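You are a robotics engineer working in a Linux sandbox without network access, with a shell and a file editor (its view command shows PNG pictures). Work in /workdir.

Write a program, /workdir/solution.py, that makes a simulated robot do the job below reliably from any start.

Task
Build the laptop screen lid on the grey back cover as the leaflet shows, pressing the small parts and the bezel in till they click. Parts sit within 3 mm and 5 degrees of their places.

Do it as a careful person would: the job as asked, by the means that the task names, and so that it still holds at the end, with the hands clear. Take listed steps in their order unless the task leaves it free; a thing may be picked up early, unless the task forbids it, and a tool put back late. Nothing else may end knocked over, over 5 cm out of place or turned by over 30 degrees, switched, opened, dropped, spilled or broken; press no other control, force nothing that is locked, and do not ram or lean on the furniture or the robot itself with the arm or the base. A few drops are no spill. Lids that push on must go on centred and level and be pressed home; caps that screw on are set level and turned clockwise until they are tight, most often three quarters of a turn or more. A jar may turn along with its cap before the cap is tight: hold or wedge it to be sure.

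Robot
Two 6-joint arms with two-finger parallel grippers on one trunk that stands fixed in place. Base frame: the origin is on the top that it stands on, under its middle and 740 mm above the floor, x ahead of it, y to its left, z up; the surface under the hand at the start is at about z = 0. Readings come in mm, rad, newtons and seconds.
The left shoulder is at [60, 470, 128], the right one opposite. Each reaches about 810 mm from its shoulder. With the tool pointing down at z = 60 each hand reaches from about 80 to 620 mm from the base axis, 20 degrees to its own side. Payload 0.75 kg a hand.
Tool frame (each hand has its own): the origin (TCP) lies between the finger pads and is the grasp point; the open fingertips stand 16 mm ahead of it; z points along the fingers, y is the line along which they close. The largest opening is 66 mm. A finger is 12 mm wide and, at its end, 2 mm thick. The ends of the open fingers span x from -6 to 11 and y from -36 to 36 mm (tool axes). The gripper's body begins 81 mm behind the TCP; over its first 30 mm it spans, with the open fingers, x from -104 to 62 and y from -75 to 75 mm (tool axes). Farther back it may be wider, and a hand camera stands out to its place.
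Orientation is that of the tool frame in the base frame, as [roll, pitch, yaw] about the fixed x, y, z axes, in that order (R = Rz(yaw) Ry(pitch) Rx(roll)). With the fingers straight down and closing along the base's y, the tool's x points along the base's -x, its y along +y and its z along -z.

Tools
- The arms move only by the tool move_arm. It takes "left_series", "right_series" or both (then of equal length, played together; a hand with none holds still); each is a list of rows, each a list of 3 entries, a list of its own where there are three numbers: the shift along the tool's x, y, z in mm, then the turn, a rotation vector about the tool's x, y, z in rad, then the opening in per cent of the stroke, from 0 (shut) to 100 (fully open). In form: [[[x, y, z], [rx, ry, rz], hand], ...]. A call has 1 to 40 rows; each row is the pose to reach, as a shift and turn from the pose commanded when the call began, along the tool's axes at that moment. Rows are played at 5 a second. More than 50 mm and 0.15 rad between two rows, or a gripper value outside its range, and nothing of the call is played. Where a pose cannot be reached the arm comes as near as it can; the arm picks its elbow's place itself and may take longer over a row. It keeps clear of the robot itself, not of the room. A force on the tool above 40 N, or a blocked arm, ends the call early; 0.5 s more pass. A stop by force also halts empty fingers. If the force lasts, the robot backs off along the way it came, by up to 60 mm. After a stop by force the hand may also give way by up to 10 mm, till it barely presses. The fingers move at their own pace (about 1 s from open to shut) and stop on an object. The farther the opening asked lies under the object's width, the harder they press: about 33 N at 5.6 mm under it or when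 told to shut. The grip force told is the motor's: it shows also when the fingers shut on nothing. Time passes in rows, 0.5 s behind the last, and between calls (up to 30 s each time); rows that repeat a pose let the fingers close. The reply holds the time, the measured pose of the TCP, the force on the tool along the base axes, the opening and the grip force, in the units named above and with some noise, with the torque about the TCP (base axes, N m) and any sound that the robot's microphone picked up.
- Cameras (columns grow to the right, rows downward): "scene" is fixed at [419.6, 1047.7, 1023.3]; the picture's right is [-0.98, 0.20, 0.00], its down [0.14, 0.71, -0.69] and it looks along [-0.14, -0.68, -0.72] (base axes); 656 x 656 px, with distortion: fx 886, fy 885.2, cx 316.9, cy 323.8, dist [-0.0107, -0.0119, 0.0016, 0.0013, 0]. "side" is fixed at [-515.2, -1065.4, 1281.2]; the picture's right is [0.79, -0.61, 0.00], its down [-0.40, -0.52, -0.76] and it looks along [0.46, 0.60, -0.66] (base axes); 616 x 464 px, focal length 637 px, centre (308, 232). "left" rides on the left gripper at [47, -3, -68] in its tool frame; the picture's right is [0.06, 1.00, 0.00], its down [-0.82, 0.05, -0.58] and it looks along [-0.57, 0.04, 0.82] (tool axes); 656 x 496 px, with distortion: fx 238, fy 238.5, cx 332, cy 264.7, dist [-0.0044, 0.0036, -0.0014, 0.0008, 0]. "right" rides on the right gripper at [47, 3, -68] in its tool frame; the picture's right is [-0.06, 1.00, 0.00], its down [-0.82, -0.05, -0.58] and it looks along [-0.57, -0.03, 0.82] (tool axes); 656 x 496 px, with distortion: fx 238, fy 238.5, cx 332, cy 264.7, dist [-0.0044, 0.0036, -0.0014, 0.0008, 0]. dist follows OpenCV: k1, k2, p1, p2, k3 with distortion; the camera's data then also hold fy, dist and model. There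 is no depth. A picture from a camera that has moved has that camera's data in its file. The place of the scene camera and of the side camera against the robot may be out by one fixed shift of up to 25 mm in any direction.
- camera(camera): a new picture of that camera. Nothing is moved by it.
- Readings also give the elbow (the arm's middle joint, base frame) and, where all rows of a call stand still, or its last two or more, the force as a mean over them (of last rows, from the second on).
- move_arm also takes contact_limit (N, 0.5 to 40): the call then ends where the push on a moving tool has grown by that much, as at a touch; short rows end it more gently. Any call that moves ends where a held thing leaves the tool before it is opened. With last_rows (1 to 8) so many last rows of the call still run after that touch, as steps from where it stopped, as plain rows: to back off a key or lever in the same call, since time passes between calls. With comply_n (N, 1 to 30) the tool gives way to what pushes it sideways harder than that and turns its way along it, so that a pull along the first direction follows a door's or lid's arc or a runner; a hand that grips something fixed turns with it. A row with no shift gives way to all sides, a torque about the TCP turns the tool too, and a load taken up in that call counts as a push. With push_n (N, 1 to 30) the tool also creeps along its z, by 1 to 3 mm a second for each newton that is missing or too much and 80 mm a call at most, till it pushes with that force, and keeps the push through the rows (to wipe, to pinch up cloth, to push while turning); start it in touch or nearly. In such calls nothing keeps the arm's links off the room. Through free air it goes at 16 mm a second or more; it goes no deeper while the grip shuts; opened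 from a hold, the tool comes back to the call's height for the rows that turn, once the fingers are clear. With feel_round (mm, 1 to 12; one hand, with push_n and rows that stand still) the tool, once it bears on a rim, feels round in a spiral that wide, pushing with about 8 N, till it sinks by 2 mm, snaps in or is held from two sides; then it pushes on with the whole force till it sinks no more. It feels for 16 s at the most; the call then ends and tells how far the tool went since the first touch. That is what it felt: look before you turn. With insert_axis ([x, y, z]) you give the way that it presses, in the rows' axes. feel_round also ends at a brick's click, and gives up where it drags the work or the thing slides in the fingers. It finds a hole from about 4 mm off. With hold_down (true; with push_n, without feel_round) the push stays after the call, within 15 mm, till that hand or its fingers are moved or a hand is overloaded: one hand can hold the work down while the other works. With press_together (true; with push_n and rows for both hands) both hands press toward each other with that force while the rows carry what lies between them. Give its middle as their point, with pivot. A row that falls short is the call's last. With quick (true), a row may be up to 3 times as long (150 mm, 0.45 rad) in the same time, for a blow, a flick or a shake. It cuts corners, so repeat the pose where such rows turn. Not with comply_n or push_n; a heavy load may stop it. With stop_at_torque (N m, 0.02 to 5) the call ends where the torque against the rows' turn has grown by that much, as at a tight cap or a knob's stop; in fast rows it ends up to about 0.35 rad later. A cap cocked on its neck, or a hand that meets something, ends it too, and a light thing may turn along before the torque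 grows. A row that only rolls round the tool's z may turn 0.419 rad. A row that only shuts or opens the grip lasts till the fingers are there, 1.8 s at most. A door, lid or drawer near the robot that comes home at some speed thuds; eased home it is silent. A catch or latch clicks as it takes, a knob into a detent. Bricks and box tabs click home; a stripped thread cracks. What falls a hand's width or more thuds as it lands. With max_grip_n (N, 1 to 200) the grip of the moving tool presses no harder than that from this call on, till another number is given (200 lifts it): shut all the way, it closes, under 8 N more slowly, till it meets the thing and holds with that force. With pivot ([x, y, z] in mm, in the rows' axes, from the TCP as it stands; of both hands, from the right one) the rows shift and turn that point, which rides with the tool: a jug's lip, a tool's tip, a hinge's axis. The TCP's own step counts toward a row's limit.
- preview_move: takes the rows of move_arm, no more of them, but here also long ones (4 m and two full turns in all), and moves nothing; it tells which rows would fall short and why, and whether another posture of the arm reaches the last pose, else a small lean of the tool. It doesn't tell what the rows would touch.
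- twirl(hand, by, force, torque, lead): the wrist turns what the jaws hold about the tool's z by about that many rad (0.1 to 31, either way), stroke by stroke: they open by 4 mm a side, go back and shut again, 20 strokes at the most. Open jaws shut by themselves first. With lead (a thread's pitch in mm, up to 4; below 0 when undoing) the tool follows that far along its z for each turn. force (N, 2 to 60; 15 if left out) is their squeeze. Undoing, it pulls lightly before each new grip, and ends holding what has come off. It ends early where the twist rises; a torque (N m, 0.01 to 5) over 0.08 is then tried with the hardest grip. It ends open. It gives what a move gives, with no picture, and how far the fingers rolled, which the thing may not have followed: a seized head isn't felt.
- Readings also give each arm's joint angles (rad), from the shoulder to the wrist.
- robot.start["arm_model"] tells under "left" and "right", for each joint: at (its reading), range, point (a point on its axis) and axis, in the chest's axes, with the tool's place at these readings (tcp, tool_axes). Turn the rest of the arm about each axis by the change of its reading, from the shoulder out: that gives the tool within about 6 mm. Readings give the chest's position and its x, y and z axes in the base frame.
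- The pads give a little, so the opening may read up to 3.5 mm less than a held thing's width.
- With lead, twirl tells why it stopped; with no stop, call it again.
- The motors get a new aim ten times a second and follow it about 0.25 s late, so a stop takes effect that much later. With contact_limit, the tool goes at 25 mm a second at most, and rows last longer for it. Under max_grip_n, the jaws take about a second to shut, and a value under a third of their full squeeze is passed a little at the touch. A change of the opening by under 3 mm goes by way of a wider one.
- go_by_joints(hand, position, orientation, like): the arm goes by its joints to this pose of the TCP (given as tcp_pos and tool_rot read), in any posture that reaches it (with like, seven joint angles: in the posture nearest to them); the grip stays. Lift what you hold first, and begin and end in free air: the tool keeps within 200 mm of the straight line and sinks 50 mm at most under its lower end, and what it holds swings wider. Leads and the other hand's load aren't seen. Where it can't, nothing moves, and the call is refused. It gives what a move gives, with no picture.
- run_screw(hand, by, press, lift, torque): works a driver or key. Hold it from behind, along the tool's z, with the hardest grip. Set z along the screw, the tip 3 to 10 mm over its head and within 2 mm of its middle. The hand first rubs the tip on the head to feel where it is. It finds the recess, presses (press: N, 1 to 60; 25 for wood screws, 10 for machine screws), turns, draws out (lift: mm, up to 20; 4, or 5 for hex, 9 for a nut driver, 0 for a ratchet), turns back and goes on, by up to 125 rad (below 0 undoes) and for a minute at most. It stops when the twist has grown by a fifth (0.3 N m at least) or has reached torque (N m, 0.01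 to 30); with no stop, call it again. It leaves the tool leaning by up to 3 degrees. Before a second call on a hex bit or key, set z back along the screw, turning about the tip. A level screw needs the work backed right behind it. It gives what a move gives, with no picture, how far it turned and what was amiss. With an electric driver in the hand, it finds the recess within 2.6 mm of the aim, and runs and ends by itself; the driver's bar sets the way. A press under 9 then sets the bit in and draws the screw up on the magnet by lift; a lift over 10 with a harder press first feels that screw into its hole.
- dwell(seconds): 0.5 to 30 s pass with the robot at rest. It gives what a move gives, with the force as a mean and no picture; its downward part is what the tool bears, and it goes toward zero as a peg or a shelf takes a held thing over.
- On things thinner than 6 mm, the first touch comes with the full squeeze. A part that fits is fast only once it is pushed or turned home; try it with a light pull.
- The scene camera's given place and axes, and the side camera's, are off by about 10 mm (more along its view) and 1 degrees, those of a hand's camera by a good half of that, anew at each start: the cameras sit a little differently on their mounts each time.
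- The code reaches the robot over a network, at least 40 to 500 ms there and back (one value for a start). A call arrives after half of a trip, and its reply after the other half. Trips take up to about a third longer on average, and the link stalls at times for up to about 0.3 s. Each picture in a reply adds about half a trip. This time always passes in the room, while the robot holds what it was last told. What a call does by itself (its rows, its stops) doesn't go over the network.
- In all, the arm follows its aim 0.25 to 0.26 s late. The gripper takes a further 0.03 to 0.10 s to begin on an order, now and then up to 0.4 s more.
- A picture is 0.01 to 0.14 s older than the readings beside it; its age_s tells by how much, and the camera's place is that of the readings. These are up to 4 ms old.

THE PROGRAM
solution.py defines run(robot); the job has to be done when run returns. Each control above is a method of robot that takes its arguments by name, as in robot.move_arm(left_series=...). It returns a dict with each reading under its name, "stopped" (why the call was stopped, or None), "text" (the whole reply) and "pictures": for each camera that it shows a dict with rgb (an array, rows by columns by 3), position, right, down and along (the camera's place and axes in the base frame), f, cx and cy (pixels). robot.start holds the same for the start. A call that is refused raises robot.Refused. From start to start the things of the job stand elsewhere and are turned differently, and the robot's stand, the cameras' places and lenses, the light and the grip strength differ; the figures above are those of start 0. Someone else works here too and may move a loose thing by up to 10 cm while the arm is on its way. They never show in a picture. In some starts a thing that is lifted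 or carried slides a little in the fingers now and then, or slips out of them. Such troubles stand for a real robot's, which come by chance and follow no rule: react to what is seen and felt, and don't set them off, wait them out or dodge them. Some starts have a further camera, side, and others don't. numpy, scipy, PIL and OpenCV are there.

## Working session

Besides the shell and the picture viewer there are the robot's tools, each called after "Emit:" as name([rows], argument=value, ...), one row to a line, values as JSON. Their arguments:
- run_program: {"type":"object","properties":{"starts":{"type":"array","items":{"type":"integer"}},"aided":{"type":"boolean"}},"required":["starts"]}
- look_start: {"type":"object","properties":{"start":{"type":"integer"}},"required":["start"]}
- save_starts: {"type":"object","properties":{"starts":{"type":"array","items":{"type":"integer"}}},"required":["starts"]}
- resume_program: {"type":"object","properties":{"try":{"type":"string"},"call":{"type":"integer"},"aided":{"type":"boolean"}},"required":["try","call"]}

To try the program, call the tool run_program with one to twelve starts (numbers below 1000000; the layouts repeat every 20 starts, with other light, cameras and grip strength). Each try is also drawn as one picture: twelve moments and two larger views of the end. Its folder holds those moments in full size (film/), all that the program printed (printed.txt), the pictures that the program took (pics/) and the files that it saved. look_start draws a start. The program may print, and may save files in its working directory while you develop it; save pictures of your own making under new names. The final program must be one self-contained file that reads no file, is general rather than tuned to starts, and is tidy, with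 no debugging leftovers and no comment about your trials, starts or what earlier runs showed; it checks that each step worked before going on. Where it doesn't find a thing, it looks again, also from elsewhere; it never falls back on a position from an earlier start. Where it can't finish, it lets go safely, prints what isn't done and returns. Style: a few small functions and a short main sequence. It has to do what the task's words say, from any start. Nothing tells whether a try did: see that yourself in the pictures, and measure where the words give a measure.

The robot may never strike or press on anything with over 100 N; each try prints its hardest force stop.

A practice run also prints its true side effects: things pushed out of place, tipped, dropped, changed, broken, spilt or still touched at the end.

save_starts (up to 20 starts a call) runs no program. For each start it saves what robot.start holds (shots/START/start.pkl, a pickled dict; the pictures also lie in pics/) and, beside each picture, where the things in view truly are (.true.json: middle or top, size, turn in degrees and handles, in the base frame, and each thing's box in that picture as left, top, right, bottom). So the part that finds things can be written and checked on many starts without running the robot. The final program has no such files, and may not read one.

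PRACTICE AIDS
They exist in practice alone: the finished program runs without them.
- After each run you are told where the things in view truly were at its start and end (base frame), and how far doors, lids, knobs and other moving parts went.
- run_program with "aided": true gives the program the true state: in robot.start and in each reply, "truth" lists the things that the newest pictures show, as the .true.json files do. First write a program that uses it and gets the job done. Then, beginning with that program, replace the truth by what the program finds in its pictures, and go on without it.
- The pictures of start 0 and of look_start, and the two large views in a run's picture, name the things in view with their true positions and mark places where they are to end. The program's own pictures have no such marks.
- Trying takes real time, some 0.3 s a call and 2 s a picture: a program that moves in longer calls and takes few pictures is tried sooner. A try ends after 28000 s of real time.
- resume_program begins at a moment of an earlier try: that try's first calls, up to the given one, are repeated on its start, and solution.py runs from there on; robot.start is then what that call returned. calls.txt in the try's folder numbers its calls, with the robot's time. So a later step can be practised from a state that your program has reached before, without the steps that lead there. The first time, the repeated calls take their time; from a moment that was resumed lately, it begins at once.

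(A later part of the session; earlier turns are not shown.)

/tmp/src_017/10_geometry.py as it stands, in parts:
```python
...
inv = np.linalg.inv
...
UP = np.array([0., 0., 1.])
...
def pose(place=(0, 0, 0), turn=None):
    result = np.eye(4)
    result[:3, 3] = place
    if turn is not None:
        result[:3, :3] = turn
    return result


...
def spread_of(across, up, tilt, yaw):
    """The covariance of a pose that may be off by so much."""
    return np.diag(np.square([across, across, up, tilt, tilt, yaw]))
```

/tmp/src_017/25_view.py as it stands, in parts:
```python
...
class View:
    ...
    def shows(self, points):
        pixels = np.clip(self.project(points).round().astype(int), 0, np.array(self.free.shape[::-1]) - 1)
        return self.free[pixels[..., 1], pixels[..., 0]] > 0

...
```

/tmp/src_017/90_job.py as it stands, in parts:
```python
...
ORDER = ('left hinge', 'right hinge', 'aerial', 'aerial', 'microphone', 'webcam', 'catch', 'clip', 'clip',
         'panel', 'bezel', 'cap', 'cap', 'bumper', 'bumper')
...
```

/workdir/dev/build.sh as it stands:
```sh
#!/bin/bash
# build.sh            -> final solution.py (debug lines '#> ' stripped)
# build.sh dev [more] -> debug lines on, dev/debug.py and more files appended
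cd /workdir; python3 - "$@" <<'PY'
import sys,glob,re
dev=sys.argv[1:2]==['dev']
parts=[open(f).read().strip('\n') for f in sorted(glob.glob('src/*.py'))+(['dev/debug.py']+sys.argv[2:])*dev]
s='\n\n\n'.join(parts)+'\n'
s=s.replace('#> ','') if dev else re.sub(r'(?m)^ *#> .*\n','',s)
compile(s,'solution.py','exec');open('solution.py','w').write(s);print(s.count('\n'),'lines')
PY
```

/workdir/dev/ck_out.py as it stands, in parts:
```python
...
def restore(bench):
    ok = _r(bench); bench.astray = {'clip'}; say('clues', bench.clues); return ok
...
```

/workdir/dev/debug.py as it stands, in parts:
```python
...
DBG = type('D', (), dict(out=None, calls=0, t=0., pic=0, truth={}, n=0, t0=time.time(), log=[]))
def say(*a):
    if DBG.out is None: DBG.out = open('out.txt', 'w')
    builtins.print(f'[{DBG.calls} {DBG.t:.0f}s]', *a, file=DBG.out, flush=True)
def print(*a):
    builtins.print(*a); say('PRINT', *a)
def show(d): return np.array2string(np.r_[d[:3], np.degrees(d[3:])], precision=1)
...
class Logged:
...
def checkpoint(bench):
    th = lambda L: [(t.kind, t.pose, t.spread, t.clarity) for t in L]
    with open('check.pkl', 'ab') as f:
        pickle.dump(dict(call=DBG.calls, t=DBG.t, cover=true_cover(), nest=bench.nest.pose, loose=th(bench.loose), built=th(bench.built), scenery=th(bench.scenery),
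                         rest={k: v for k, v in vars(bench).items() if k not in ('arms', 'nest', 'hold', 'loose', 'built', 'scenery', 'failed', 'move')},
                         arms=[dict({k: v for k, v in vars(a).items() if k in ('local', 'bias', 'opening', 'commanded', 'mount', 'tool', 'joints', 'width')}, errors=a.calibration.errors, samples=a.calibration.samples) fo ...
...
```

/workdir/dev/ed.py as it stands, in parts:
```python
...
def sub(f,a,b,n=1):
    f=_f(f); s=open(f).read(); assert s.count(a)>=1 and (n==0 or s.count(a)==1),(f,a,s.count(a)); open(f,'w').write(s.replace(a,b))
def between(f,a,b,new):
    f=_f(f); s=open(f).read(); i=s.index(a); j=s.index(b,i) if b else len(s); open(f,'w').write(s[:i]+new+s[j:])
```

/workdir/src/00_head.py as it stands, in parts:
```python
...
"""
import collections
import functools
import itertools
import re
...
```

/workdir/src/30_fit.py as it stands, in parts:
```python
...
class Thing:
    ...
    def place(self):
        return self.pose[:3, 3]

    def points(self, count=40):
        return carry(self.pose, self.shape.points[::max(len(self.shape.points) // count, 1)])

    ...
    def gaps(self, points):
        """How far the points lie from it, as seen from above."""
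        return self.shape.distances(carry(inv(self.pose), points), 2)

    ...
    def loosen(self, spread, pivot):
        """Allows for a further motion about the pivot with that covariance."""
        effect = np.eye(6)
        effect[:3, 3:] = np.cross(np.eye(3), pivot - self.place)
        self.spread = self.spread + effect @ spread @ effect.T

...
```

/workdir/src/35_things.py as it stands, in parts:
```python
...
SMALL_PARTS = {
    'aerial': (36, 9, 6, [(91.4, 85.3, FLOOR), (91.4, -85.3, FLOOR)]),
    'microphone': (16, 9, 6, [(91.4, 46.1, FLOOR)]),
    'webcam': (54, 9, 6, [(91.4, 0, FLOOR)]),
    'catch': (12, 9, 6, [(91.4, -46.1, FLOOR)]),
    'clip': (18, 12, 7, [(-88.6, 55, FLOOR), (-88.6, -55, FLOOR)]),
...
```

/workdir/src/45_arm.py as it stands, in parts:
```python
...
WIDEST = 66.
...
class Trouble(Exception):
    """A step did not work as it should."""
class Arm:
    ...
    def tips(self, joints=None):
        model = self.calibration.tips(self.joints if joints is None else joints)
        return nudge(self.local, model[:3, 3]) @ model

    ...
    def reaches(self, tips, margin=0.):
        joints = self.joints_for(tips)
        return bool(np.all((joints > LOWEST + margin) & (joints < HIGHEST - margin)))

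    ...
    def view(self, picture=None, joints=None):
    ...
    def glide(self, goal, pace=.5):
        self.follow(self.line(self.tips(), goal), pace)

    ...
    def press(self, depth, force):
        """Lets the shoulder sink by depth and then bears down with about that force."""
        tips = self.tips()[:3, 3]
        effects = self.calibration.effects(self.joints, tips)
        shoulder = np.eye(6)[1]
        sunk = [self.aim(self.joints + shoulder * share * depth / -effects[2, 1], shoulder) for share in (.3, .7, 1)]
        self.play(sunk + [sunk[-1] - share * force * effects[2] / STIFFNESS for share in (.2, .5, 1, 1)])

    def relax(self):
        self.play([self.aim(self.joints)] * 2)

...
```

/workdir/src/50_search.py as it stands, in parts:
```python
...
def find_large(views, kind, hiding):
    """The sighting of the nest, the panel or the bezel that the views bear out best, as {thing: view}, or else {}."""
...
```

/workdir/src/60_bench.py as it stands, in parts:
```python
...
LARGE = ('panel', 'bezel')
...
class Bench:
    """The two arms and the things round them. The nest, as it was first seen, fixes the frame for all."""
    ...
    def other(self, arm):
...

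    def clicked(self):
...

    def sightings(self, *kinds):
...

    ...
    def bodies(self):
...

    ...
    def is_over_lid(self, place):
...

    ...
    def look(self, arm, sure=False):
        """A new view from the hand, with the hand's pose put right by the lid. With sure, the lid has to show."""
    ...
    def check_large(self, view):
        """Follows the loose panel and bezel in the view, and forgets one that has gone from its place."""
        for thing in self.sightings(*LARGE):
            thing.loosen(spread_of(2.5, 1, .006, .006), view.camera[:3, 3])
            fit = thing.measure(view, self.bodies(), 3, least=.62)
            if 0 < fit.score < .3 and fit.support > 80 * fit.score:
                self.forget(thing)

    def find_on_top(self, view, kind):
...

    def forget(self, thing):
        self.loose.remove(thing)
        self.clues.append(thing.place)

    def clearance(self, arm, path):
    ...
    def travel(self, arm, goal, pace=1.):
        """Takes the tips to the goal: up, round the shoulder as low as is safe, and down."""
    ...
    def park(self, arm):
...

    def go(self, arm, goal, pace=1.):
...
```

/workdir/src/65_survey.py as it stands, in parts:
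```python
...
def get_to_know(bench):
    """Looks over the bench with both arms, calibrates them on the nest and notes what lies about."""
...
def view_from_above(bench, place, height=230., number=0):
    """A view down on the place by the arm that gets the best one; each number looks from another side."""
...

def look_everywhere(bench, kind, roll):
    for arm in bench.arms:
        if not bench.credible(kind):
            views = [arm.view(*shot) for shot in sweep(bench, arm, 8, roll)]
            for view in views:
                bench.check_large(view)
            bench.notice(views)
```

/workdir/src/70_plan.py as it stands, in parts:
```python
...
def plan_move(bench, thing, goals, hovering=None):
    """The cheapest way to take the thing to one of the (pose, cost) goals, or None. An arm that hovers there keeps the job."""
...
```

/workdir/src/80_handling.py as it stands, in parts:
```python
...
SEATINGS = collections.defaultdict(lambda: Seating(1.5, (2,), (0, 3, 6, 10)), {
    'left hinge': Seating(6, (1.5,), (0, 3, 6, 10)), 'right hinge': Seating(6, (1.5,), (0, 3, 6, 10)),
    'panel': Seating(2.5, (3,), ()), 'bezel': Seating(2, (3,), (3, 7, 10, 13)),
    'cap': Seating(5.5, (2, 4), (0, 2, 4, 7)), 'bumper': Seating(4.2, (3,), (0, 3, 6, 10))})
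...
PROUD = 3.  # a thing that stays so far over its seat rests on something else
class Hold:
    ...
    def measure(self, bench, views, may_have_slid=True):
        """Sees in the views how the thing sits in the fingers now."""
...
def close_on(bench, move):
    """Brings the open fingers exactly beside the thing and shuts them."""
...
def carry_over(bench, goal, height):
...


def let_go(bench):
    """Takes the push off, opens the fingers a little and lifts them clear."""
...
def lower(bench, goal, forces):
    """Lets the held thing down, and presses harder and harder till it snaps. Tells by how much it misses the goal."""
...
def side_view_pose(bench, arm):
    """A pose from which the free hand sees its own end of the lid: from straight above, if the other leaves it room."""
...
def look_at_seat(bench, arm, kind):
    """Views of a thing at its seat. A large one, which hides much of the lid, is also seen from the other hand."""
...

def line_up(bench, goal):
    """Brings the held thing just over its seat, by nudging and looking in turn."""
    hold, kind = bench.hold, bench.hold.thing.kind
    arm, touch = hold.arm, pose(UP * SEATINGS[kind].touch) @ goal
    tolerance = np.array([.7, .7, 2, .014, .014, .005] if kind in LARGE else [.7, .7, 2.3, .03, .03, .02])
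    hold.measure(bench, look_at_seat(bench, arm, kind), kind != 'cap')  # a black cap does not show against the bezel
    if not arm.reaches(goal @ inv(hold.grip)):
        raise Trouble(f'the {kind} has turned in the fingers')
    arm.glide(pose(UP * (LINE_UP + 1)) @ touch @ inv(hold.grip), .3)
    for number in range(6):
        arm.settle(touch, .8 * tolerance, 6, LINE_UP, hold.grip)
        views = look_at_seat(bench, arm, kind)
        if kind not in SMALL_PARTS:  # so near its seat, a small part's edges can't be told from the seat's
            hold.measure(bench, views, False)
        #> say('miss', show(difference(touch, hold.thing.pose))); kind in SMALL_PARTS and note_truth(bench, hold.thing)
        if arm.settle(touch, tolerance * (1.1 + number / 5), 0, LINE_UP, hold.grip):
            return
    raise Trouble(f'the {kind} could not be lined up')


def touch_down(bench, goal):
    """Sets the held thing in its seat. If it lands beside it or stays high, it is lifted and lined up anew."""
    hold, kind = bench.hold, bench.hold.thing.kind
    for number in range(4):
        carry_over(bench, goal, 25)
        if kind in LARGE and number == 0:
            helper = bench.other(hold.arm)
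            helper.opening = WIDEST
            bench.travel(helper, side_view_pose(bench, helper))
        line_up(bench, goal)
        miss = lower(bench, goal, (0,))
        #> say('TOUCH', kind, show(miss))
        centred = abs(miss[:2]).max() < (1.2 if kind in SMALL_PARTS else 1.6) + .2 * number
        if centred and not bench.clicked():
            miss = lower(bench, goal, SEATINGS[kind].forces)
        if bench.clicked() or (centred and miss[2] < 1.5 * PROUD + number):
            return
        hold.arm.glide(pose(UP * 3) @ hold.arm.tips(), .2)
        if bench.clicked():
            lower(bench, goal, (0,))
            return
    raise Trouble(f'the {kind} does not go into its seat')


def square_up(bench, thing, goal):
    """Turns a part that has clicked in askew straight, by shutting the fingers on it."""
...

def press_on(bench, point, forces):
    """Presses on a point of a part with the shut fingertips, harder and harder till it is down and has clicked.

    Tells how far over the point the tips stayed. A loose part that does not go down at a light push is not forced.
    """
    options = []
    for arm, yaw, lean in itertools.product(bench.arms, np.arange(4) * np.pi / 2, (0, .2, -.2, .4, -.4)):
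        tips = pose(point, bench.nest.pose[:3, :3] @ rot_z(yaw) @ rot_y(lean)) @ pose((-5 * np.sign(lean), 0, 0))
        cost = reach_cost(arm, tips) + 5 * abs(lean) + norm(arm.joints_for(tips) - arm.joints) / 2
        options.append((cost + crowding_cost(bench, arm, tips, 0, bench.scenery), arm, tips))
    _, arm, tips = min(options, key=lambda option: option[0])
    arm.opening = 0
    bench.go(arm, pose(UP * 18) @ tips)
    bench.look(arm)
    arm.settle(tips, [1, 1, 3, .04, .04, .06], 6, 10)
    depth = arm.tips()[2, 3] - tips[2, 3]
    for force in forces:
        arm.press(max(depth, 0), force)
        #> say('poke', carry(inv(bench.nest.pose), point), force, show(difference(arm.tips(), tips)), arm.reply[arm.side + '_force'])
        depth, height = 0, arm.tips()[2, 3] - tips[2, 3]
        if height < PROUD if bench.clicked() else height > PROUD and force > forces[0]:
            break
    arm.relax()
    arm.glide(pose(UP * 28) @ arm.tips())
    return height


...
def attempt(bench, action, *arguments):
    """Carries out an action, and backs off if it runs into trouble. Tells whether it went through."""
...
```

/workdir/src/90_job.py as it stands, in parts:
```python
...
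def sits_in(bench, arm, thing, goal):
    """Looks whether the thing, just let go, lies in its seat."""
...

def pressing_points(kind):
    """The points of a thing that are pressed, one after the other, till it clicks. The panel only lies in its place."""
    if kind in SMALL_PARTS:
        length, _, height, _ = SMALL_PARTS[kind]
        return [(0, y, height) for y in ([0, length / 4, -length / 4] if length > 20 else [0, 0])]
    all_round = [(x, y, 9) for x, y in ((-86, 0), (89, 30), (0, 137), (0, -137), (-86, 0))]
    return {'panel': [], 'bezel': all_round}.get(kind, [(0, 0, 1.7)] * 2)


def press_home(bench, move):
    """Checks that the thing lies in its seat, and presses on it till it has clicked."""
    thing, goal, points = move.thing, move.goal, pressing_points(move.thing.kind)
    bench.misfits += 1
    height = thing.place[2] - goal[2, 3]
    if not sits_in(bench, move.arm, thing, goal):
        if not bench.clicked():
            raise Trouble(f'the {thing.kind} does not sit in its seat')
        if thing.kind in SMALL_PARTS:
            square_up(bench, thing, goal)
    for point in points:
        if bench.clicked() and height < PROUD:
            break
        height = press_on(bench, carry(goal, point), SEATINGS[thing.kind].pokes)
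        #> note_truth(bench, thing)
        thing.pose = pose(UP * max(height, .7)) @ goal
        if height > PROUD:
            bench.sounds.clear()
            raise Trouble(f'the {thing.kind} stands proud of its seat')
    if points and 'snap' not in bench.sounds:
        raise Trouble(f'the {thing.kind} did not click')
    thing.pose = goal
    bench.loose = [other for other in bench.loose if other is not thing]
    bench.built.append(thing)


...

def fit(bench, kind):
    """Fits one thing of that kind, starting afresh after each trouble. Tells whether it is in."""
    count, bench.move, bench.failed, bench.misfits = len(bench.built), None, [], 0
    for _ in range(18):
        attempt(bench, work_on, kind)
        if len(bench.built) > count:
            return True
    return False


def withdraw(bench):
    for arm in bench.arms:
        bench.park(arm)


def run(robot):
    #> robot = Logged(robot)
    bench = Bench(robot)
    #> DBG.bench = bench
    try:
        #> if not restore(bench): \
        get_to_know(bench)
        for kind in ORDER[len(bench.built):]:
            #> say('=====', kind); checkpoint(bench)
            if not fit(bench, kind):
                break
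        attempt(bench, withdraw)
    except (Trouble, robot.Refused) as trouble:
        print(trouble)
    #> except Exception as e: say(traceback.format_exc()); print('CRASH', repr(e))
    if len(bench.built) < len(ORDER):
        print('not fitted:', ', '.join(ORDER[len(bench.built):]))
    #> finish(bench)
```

View /workdir/view/v.png

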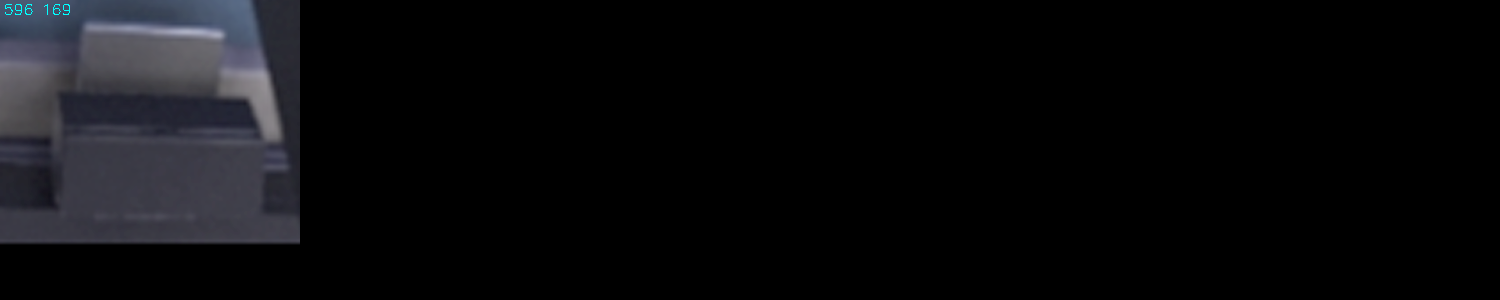

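```bash
cd /workdir && python3 - <<'E'
import glob,re,numpy as np
P=[]
for f in sorted(glob.glob('runs/01[89]_*/out.txt')+glob.glob('runs/02[24]_*/out.txt')):
    seq=[]
    def flush():
        global seq
        if len(seq)>1:
            print(f.split('/')[1],seq[0][0],' '.join(str(np.round(s[1][:3],1).tolist()) for s in seq))
            for a,b in zip(seq,seq[1:]): P.append((a[1][:2],b[1][:2]))
        seq=[]
    for l in open(f):
        if '== move' in l: flush()
        m=re.search(r'TOUCH (.*) \[(.*)\]',l)
        if m: seq.append((m[1],np.array(m[2].split(),float)))
    flush()
P=np.array(P);print(len(P),'slope',(P[:,0]*P[:,1]).sum()/(P[:,0]**2).sum())
E
```

```text
018_start0 cap [-1.4, -1.0, 0.9] [0.6, 0.7, 6.1]
018_start1 aerial [0.9, 1.2, 2.8] [-0.4, 1.7, 1.9]
018_start14 clip [-0.2, -1.7, 1.0] [-0.0, -0.4, 1.1]
018_start14 cap [0.1, -1.5, 0.8] [-0.1, -0.4, 0.7]
018_start17 bumper [0.2, 1.2, 1.9] [0.1, -0.2, 1.4]
018_start18 microphone [0.3, -1.2, 2.4] [0.2, -0.4, 1.5]
018_start2 cap [-0.7, -1.2, -0.3] [-0.5, -1.3, 0.4]
018_start4 cap [-1.7, -0.6, -0.1] [-0.5, -0.3, 0.1]
018_start8 bumper [1.8, 1.2, 4.6] [0.4, 0.5, 3.3]
019_start63 webcam [1.2, 0.9, 1.3] [0.1, -0.1, 0.6]
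019_start64 aerial [-0.4, -1.3, 0.8] [-1.1, -0.6, 1.0]
019_start68 bumper [0.2, -1.6, 4.2] [-0.1, -0.0, 3.3]
019_start70 clip [0.3, -1.2, 0.4] [0.2, 1.0, -0.8]
019_start75 cap [0.2, 1.3, 6.7] [-1.0, -0.3, 1.7]
019_start79 bumper [-0.2, 1.7, 5.0] [0.3, 0.2, 1.9]
022_start80 bumper [-1.6, -0.7, 2.0] [1.5, -0.5, 2.0] [0.2, -0.1, 0.7]
022_start84 cap [0.3, -1.4, 4.8] [-0.7, 0.5, 0.1]
022_start85 microphone [2.1, 1.7, 2.1] [0.9, 0.6, 1.7]
022_start85 cap [-0.4, 1.2, 0.6] [-0.3, 0.4, 1.6]
022_start86 cap [-1.1, 1.3, -0.4] [-1.1, 1.2, 0.2]
022_start91 right hinge [-0.4, -2.2, 1.6] [0.5, -1.1, 1.1]
022_start91 cap [-0.7, 1.5, 0.5] [-0.6, 0.7, 0.2]
022_start94 cap [-1.3, -0.6, 0.1] [-0.3, -0.7, -0.9]
024_start100 cap [-0.7, 1.3, 1.0] [-0.5, -0.2, 0.0]
024_start101 aerial [0.5, 1.6, 1.1] [-0.7, 0.3, 1.3]
024_start101 cap [-0.2, 1.3, -0.1] [-0.1, 0.3, 0.7]
024_start103 aerial [0.3, 1.4, 0.8] [0.1, -0.2, 1.7]
024_start103 cap [-1.0, -1.6, -0.4] [-0.5, -0.6, -0.4]
024_start89 aerial [1.3, 0.6, 2.7] [-1.1, 0.0, 2.3]
024_start93 cap [1.5, 2.6, 5.9] [0.7, 2.2, 6.0] [0.0, 1.0, 6.1]
024_start93 cap [-0.8, -1.7, -0.4] [-0.1, -1.2, -0.1]
024_start96 right hinge [-0.5, -1.7, 0.9] [-0.1, 0.2, 0.5]
024_start96 cap [-1.6, 0.3, -0.2] [-0.7, 0.8, 0.1]
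024_start99 webcam [-0.3, -1.3, 2.4] [0.1, -0.2, 1.7]
024_start99 cap [-0.5, 1.4, 0.2] [-0.3, 0.6, 0.3]
37 slope 0.2582417582417582
```

```bash
cd /workdir && cat dev/ed.py && python3 - <<'E'
import sys;sys.path.insert(0,'dev')
from ed import *
sub('60','''        """Follows the loose panel and bezel in the view, and forgets one that has gone from its place."""
        for thing in self.sightings(*LARGE):
            thing.loosen(spread_of(2.5, 1, .006, .006), view.camera[:3, 3])
            fit = thing.measure(view, self.bodies(), 3, least=.62)
            if 0 < fit.score < .3 and fit.support > 80 * fit.score:
                self.forget(thing)
''','''        """Follows the loose panel and bezel in a view from near by, and forgets one that has gone from its place."""
        eye = view.camera[:3, 3]
        for thing in self.sightings(*LARGE):
            if thing.gaps(eye[None])[0] < 170 and view.shows(thing.points()).any():
                thing.loosen(spread_of(2.5, 1, .006, .006), eye)
                fit = thing.measure(view, self.bodies(), 3, least=.62)
                if 0 < fit.score < .3 and fit.support > 80 * fit.score:
                    self.forget(thing)
''')
sub('65','''def look_everywhere(''','''def look_over(bench):
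    """Finds the loose panel or bezel afresh if a move has failed beside it: it may lie otherwise than was thought."""
    for move, large in itertools.product(bench.failed[-1:], bench.sightings(*LARGE)):
        if large.gaps(move.origin[None, :3, 3])[0] < 80 and not bench.is_over_lid(large.place):
            views = [view_from_above(bench, large.place, 300, number) for number in range(2)]
            for found in find_large(views, large.kind, bench.scenery):
                bench.loose = [thing for thing in bench.loose if thing is not large] + [found]


def look_everywhere(''')
sub('80','''    hold.measure(bench, look_at_seat(bench, arm, kind), kind != 'cap')  # a black cap does not show against the bezel
    if not arm.reaches(goal @ inv(hold.grip)):
        raise Trouble(f'the {kind} has turned in the fingers')
''','''    views = look_at_seat(bench, arm, kind)
    hold.measure(bench, views, kind != 'cap')  # a black cap does not show against the bezel
    far_end_missing = kind == 'bezel' and hold.thing.measure(views[1], bench.bodies(), least=1).score < .35
    if far_end_missing or not arm.reaches(goal @ inv(hold.grip)):
        raise Trouble(f'the {kind} hangs askew in the fingers')
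''')
between('80','''    hold, kind = bench.hold, bench.hold.thing.kind
    for number in range(4):''','''        hold.arm.glide(pose(UP * 3) @ hold.arm.tips(), .2)''','''    hold, kind, aim = bench.hold, bench.hold.thing.kind, goal
    for number in range(4):
        carry_over(bench, goal, 25)
        if kind in LARGE and number == 0:
            helper = bench.other(hold.arm)
            helper.opening = WIDEST
            bench.travel(helper, side_view_pose(bench, helper))
        line_up(bench, aim)
        miss = lower(bench, goal, (0,))
        #> say('TOUCH', kind, show(miss))
        centred = abs(miss[:2]).max() < (1.2 if kind in SMALL_PARTS else 1.6) + .2 * number
        if centred and not bench.clicked():
            miss = lower(bench, goal, SEATINGS[kind].forces)
        if bench.clicked() or (centred and abs(miss[:2]).max() < 3 and miss[2] < 1.5 * PROUD + number):
            return
        aim = pose(np.r_[np.clip(-miss[:2] / 4, -.6, .6), 0]) @ aim
''')
E
sed -n '/^def touch_down/,/^def square_up/p' src/80_handling.py
```

```text
import glob
def _f(f): return glob.glob(f'/workdir/src/{f}*')[0] if '/' not in f else f
def sub(f,a,b,n=1):
    f=_f(f); s=open(f).read(); assert s.count(a)>=1 and (n==0 or s.count(a)==1),(f,a,s.count(a)); open(f,'w').write(s.replace(a,b))
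def between(f,a,b,new):
    f=_f(f); s=open(f).read(); i=s.index(a); j=s.index(b,i) if b else len(s); open(f,'w').write(s[:i]+new+s[j:])
def touch_down(bench, goal):
    """Sets the held thing in its seat. If it lands beside it or stays high, it is lifted and lined up anew."""
    hold, kind, aim = bench.hold, bench.hold.thing.kind, goal
    for number in range(4):
        carry_over(bench, goal, 25)
        if kind in LARGE and number == 0:
            helper = bench.other(hold.arm)
            helper.opening = WIDEST
            bench.travel(helper, side_view_pose(bench, helper))
        line_up(bench, aim)
        miss = lower(bench, goal, (0,))
        #> say('TOUCH', kind, show(miss))
        centred = abs(miss[:2]).max() < (1.2 if kind in SMALL_PARTS else 1.6) + .2 * number
        if centred and not bench.clicked():
            miss = lower(bench, goal, SEATINGS[kind].forces)
        if bench.clicked() or (centred and abs(miss[:2]).max() < 3 and miss[2] < 1.5 * PROUD + number):
            return
        aim = pose(np.r_[np.clip(-miss[:2] / 4, -.6, .6), 0]) @ aim
        hold.arm.glide(pose(UP * 3) @ hold.arm.tips(), .2)
        if bench.clicked():
            lower(bench, goal, (0,))
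            return
    raise Trouble(f'the {kind} does not go into its seat')


def square_up(bench, thing, goal):
```

```bash
cd /workdir && python3 - <<'E'
import sys;sys.path.insert(0,'dev')
from ed import *
sub('80','''    if far_end_missing or not arm.reaches''','''    if (far_end_missing and len(bench.failed) < 3) or not arm.reaches''')
between('80','def square_up(','def press_on(','')
sub('90','''def pressing_points(''','''def square_up(bench, placing):
    """Sets a part straight that has clicked in askew, by shutting the fingers on it."""
    thing, goal = placing.thing, placing.goal
    for _ in range(2):
        thing.pose = goal
        move = plan_move(bench, thing, [(goal, 0)]) or placing
        move.arm.opening = move.opening + 6
        bench.go(move.arm, pose(UP * 15) @ goal @ move.grasp)
        bench.look(move.arm)
        close_on(bench, move)
        lower(bench, goal, (1,))
        let_go(bench)
        if sits_in(bench, move.arm, thing, goal):
            return
    print(f'the {thing.kind} has clicked in but looks askew')


def pressing_points(''')
sub('90','square_up(bench, thing, goal)\n    for point','square_up(bench, move)\n    for point')
between('90','def fit(bench','#> finish','''def fit(bench, kind):
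    """Fits one thing of that kind, starting afresh after each trouble."""
    count, bench.move, bench.failed, bench.misfits = len(bench.built), None, [], 0
    for _ in range(18):
        failures = len(bench.failed)
        attempt(bench, work_on, kind)
        if len(bench.built) > count:
            return
        if len(bench.failed) > failures and not bench.clicked():
            attempt(bench, look_over)
    raise Trouble(f'the {kind} could not be fitted')


def withdraw(bench, arm):
    """Takes the hand away from the work. What it could not put back, it first lets straight down."""
    if bench.hold and bench.hold.arm is arm:
        with contextlib.suppress(Trouble):
            arm.sink()
        let_go(bench)
    bench.park(arm)


def build(bench):
    #> if not restore(bench): \\
    attempt(bench, get_to_know) or get_to_know(bench)
    for kind in ORDER[len(bench.built):]:
        #> say('=====', kind); checkpoint(bench)
        fit(bench, kind)


def run(robot):
    #> robot = Logged(robot)
    bench = Bench(robot)
    #> DBG.bench = bench
    for step, *arguments in [(build,)] + [(withdraw, arm) for arm in bench.arms]:
        try:
            step(bench, *arguments)
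        except (Trouble, robot.Refused) as trouble:
            print(trouble)
        #> except Exception as e: say(traceback.format_exc()); print('CRASH', repr(e))
    if len(bench.built) < len(ORDER):
        print('not fitted:', ', '.join(ORDER[len(bench.built):]))
    ''')
sub('00','import collections\n','import collections\nimport contextlib\n')
sub('45','''    def relax(self):''','''    def sink(self):
        """Lets the tips down in short steps till something bears them."""
        height = np.inf
        while self.tips()[2, 3] < height - 3:
            height = self.tips()[2, 3]
            self.press(7, 0)

    def relax(self):''')
E
tail -50 src/90_job.py
```

```text
    elif move:
        put_in(bench, move)
    else:
        between_arms = np.r_[bench.nest.place[0] - 170, 0, 0]
        set_aside(bench, thing, spots_aside(bench, thing, between_arms, 70, []))


def fit(bench, kind):
    """Fits one thing of that kind, starting afresh after each trouble."""
    count, bench.move, bench.failed, bench.misfits = len(bench.built), None, [], 0
    for _ in range(18):
        failures = len(bench.failed)
        attempt(bench, work_on, kind)
        if len(bench.built) > count:
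            return
        if len(bench.failed) > failures and not bench.clicked():
            attempt(bench, look_over)
    raise Trouble(f'the {kind} could not be fitted')


def withdraw(bench, arm):
    """Takes the hand away from the work. What it could not put back, it first lets straight down."""
    if bench.hold and bench.hold.arm is arm:
        with contextlib.suppress(Trouble):
            arm.sink()
        let_go(bench)
    bench.park(arm)


def build(bench):
    #> if not restore(bench): \
    attempt(bench, get_to_know) or get_to_know(bench)
    for kind in ORDER[len(bench.built):]:
        #> say('=====', kind); checkpoint(bench)
        fit(bench, kind)


def run(robot):
    #> robot = Logged(robot)
    bench = Bench(robot)
    #> DBG.bench = bench
    for step, *arguments in [(build,)] + [(withdraw, arm) for arm in bench.arms]:
        try:
            step(bench, *arguments)
        except (Trouble, robot.Refused) as trouble:
            print(trouble)
        #> except Exception as e: say(traceback.format_exc()); print('CRASH', repr(e))
    if len(bench.built) < len(ORDER):
        print('not fitted:', ', '.join(ORDER[len(bench.built):]))
    #> finish(bench)
```

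```bash
cd /workdir && python3 - <<'E'
import sys;sys.path.insert(0,'dev')
from ed import *
sub('90','''    #> if not restore(bench): \\
    attempt(bench, get_to_know) or get_to_know(bench)
''','''    if not attempt(bench, get_to_know):
        get_to_know(bench)
''')
sub('60','''    def forget(self, thing):
        self.loose.remove(thing)
        self.clues.append(thing.place)
''','''    def strike_off(self, thing):
        self.loose = [other for other in self.loose if other is not thing]

    def forget(self, thing):
        self.strike_off(thing)
        self.clues.append(thing.place)
''')
sub('90','''    bench.loose = [other for other in bench.loose if other is not thing]
''','''    bench.strike_off(thing)
''')
sub('65','''                bench.loose = [thing for thing in bench.loose if thing is not large] + [found]
''','''                bench.strike_off(large)
                bench.loose.append(found)
''')
open('dev/debug.py','a').write('''_gtk = get_to_know
def get_to_know(bench): restore(bench) or _gtk(bench)
''')
E
./dev/build.sh dev
```

```text
2030 lines
```

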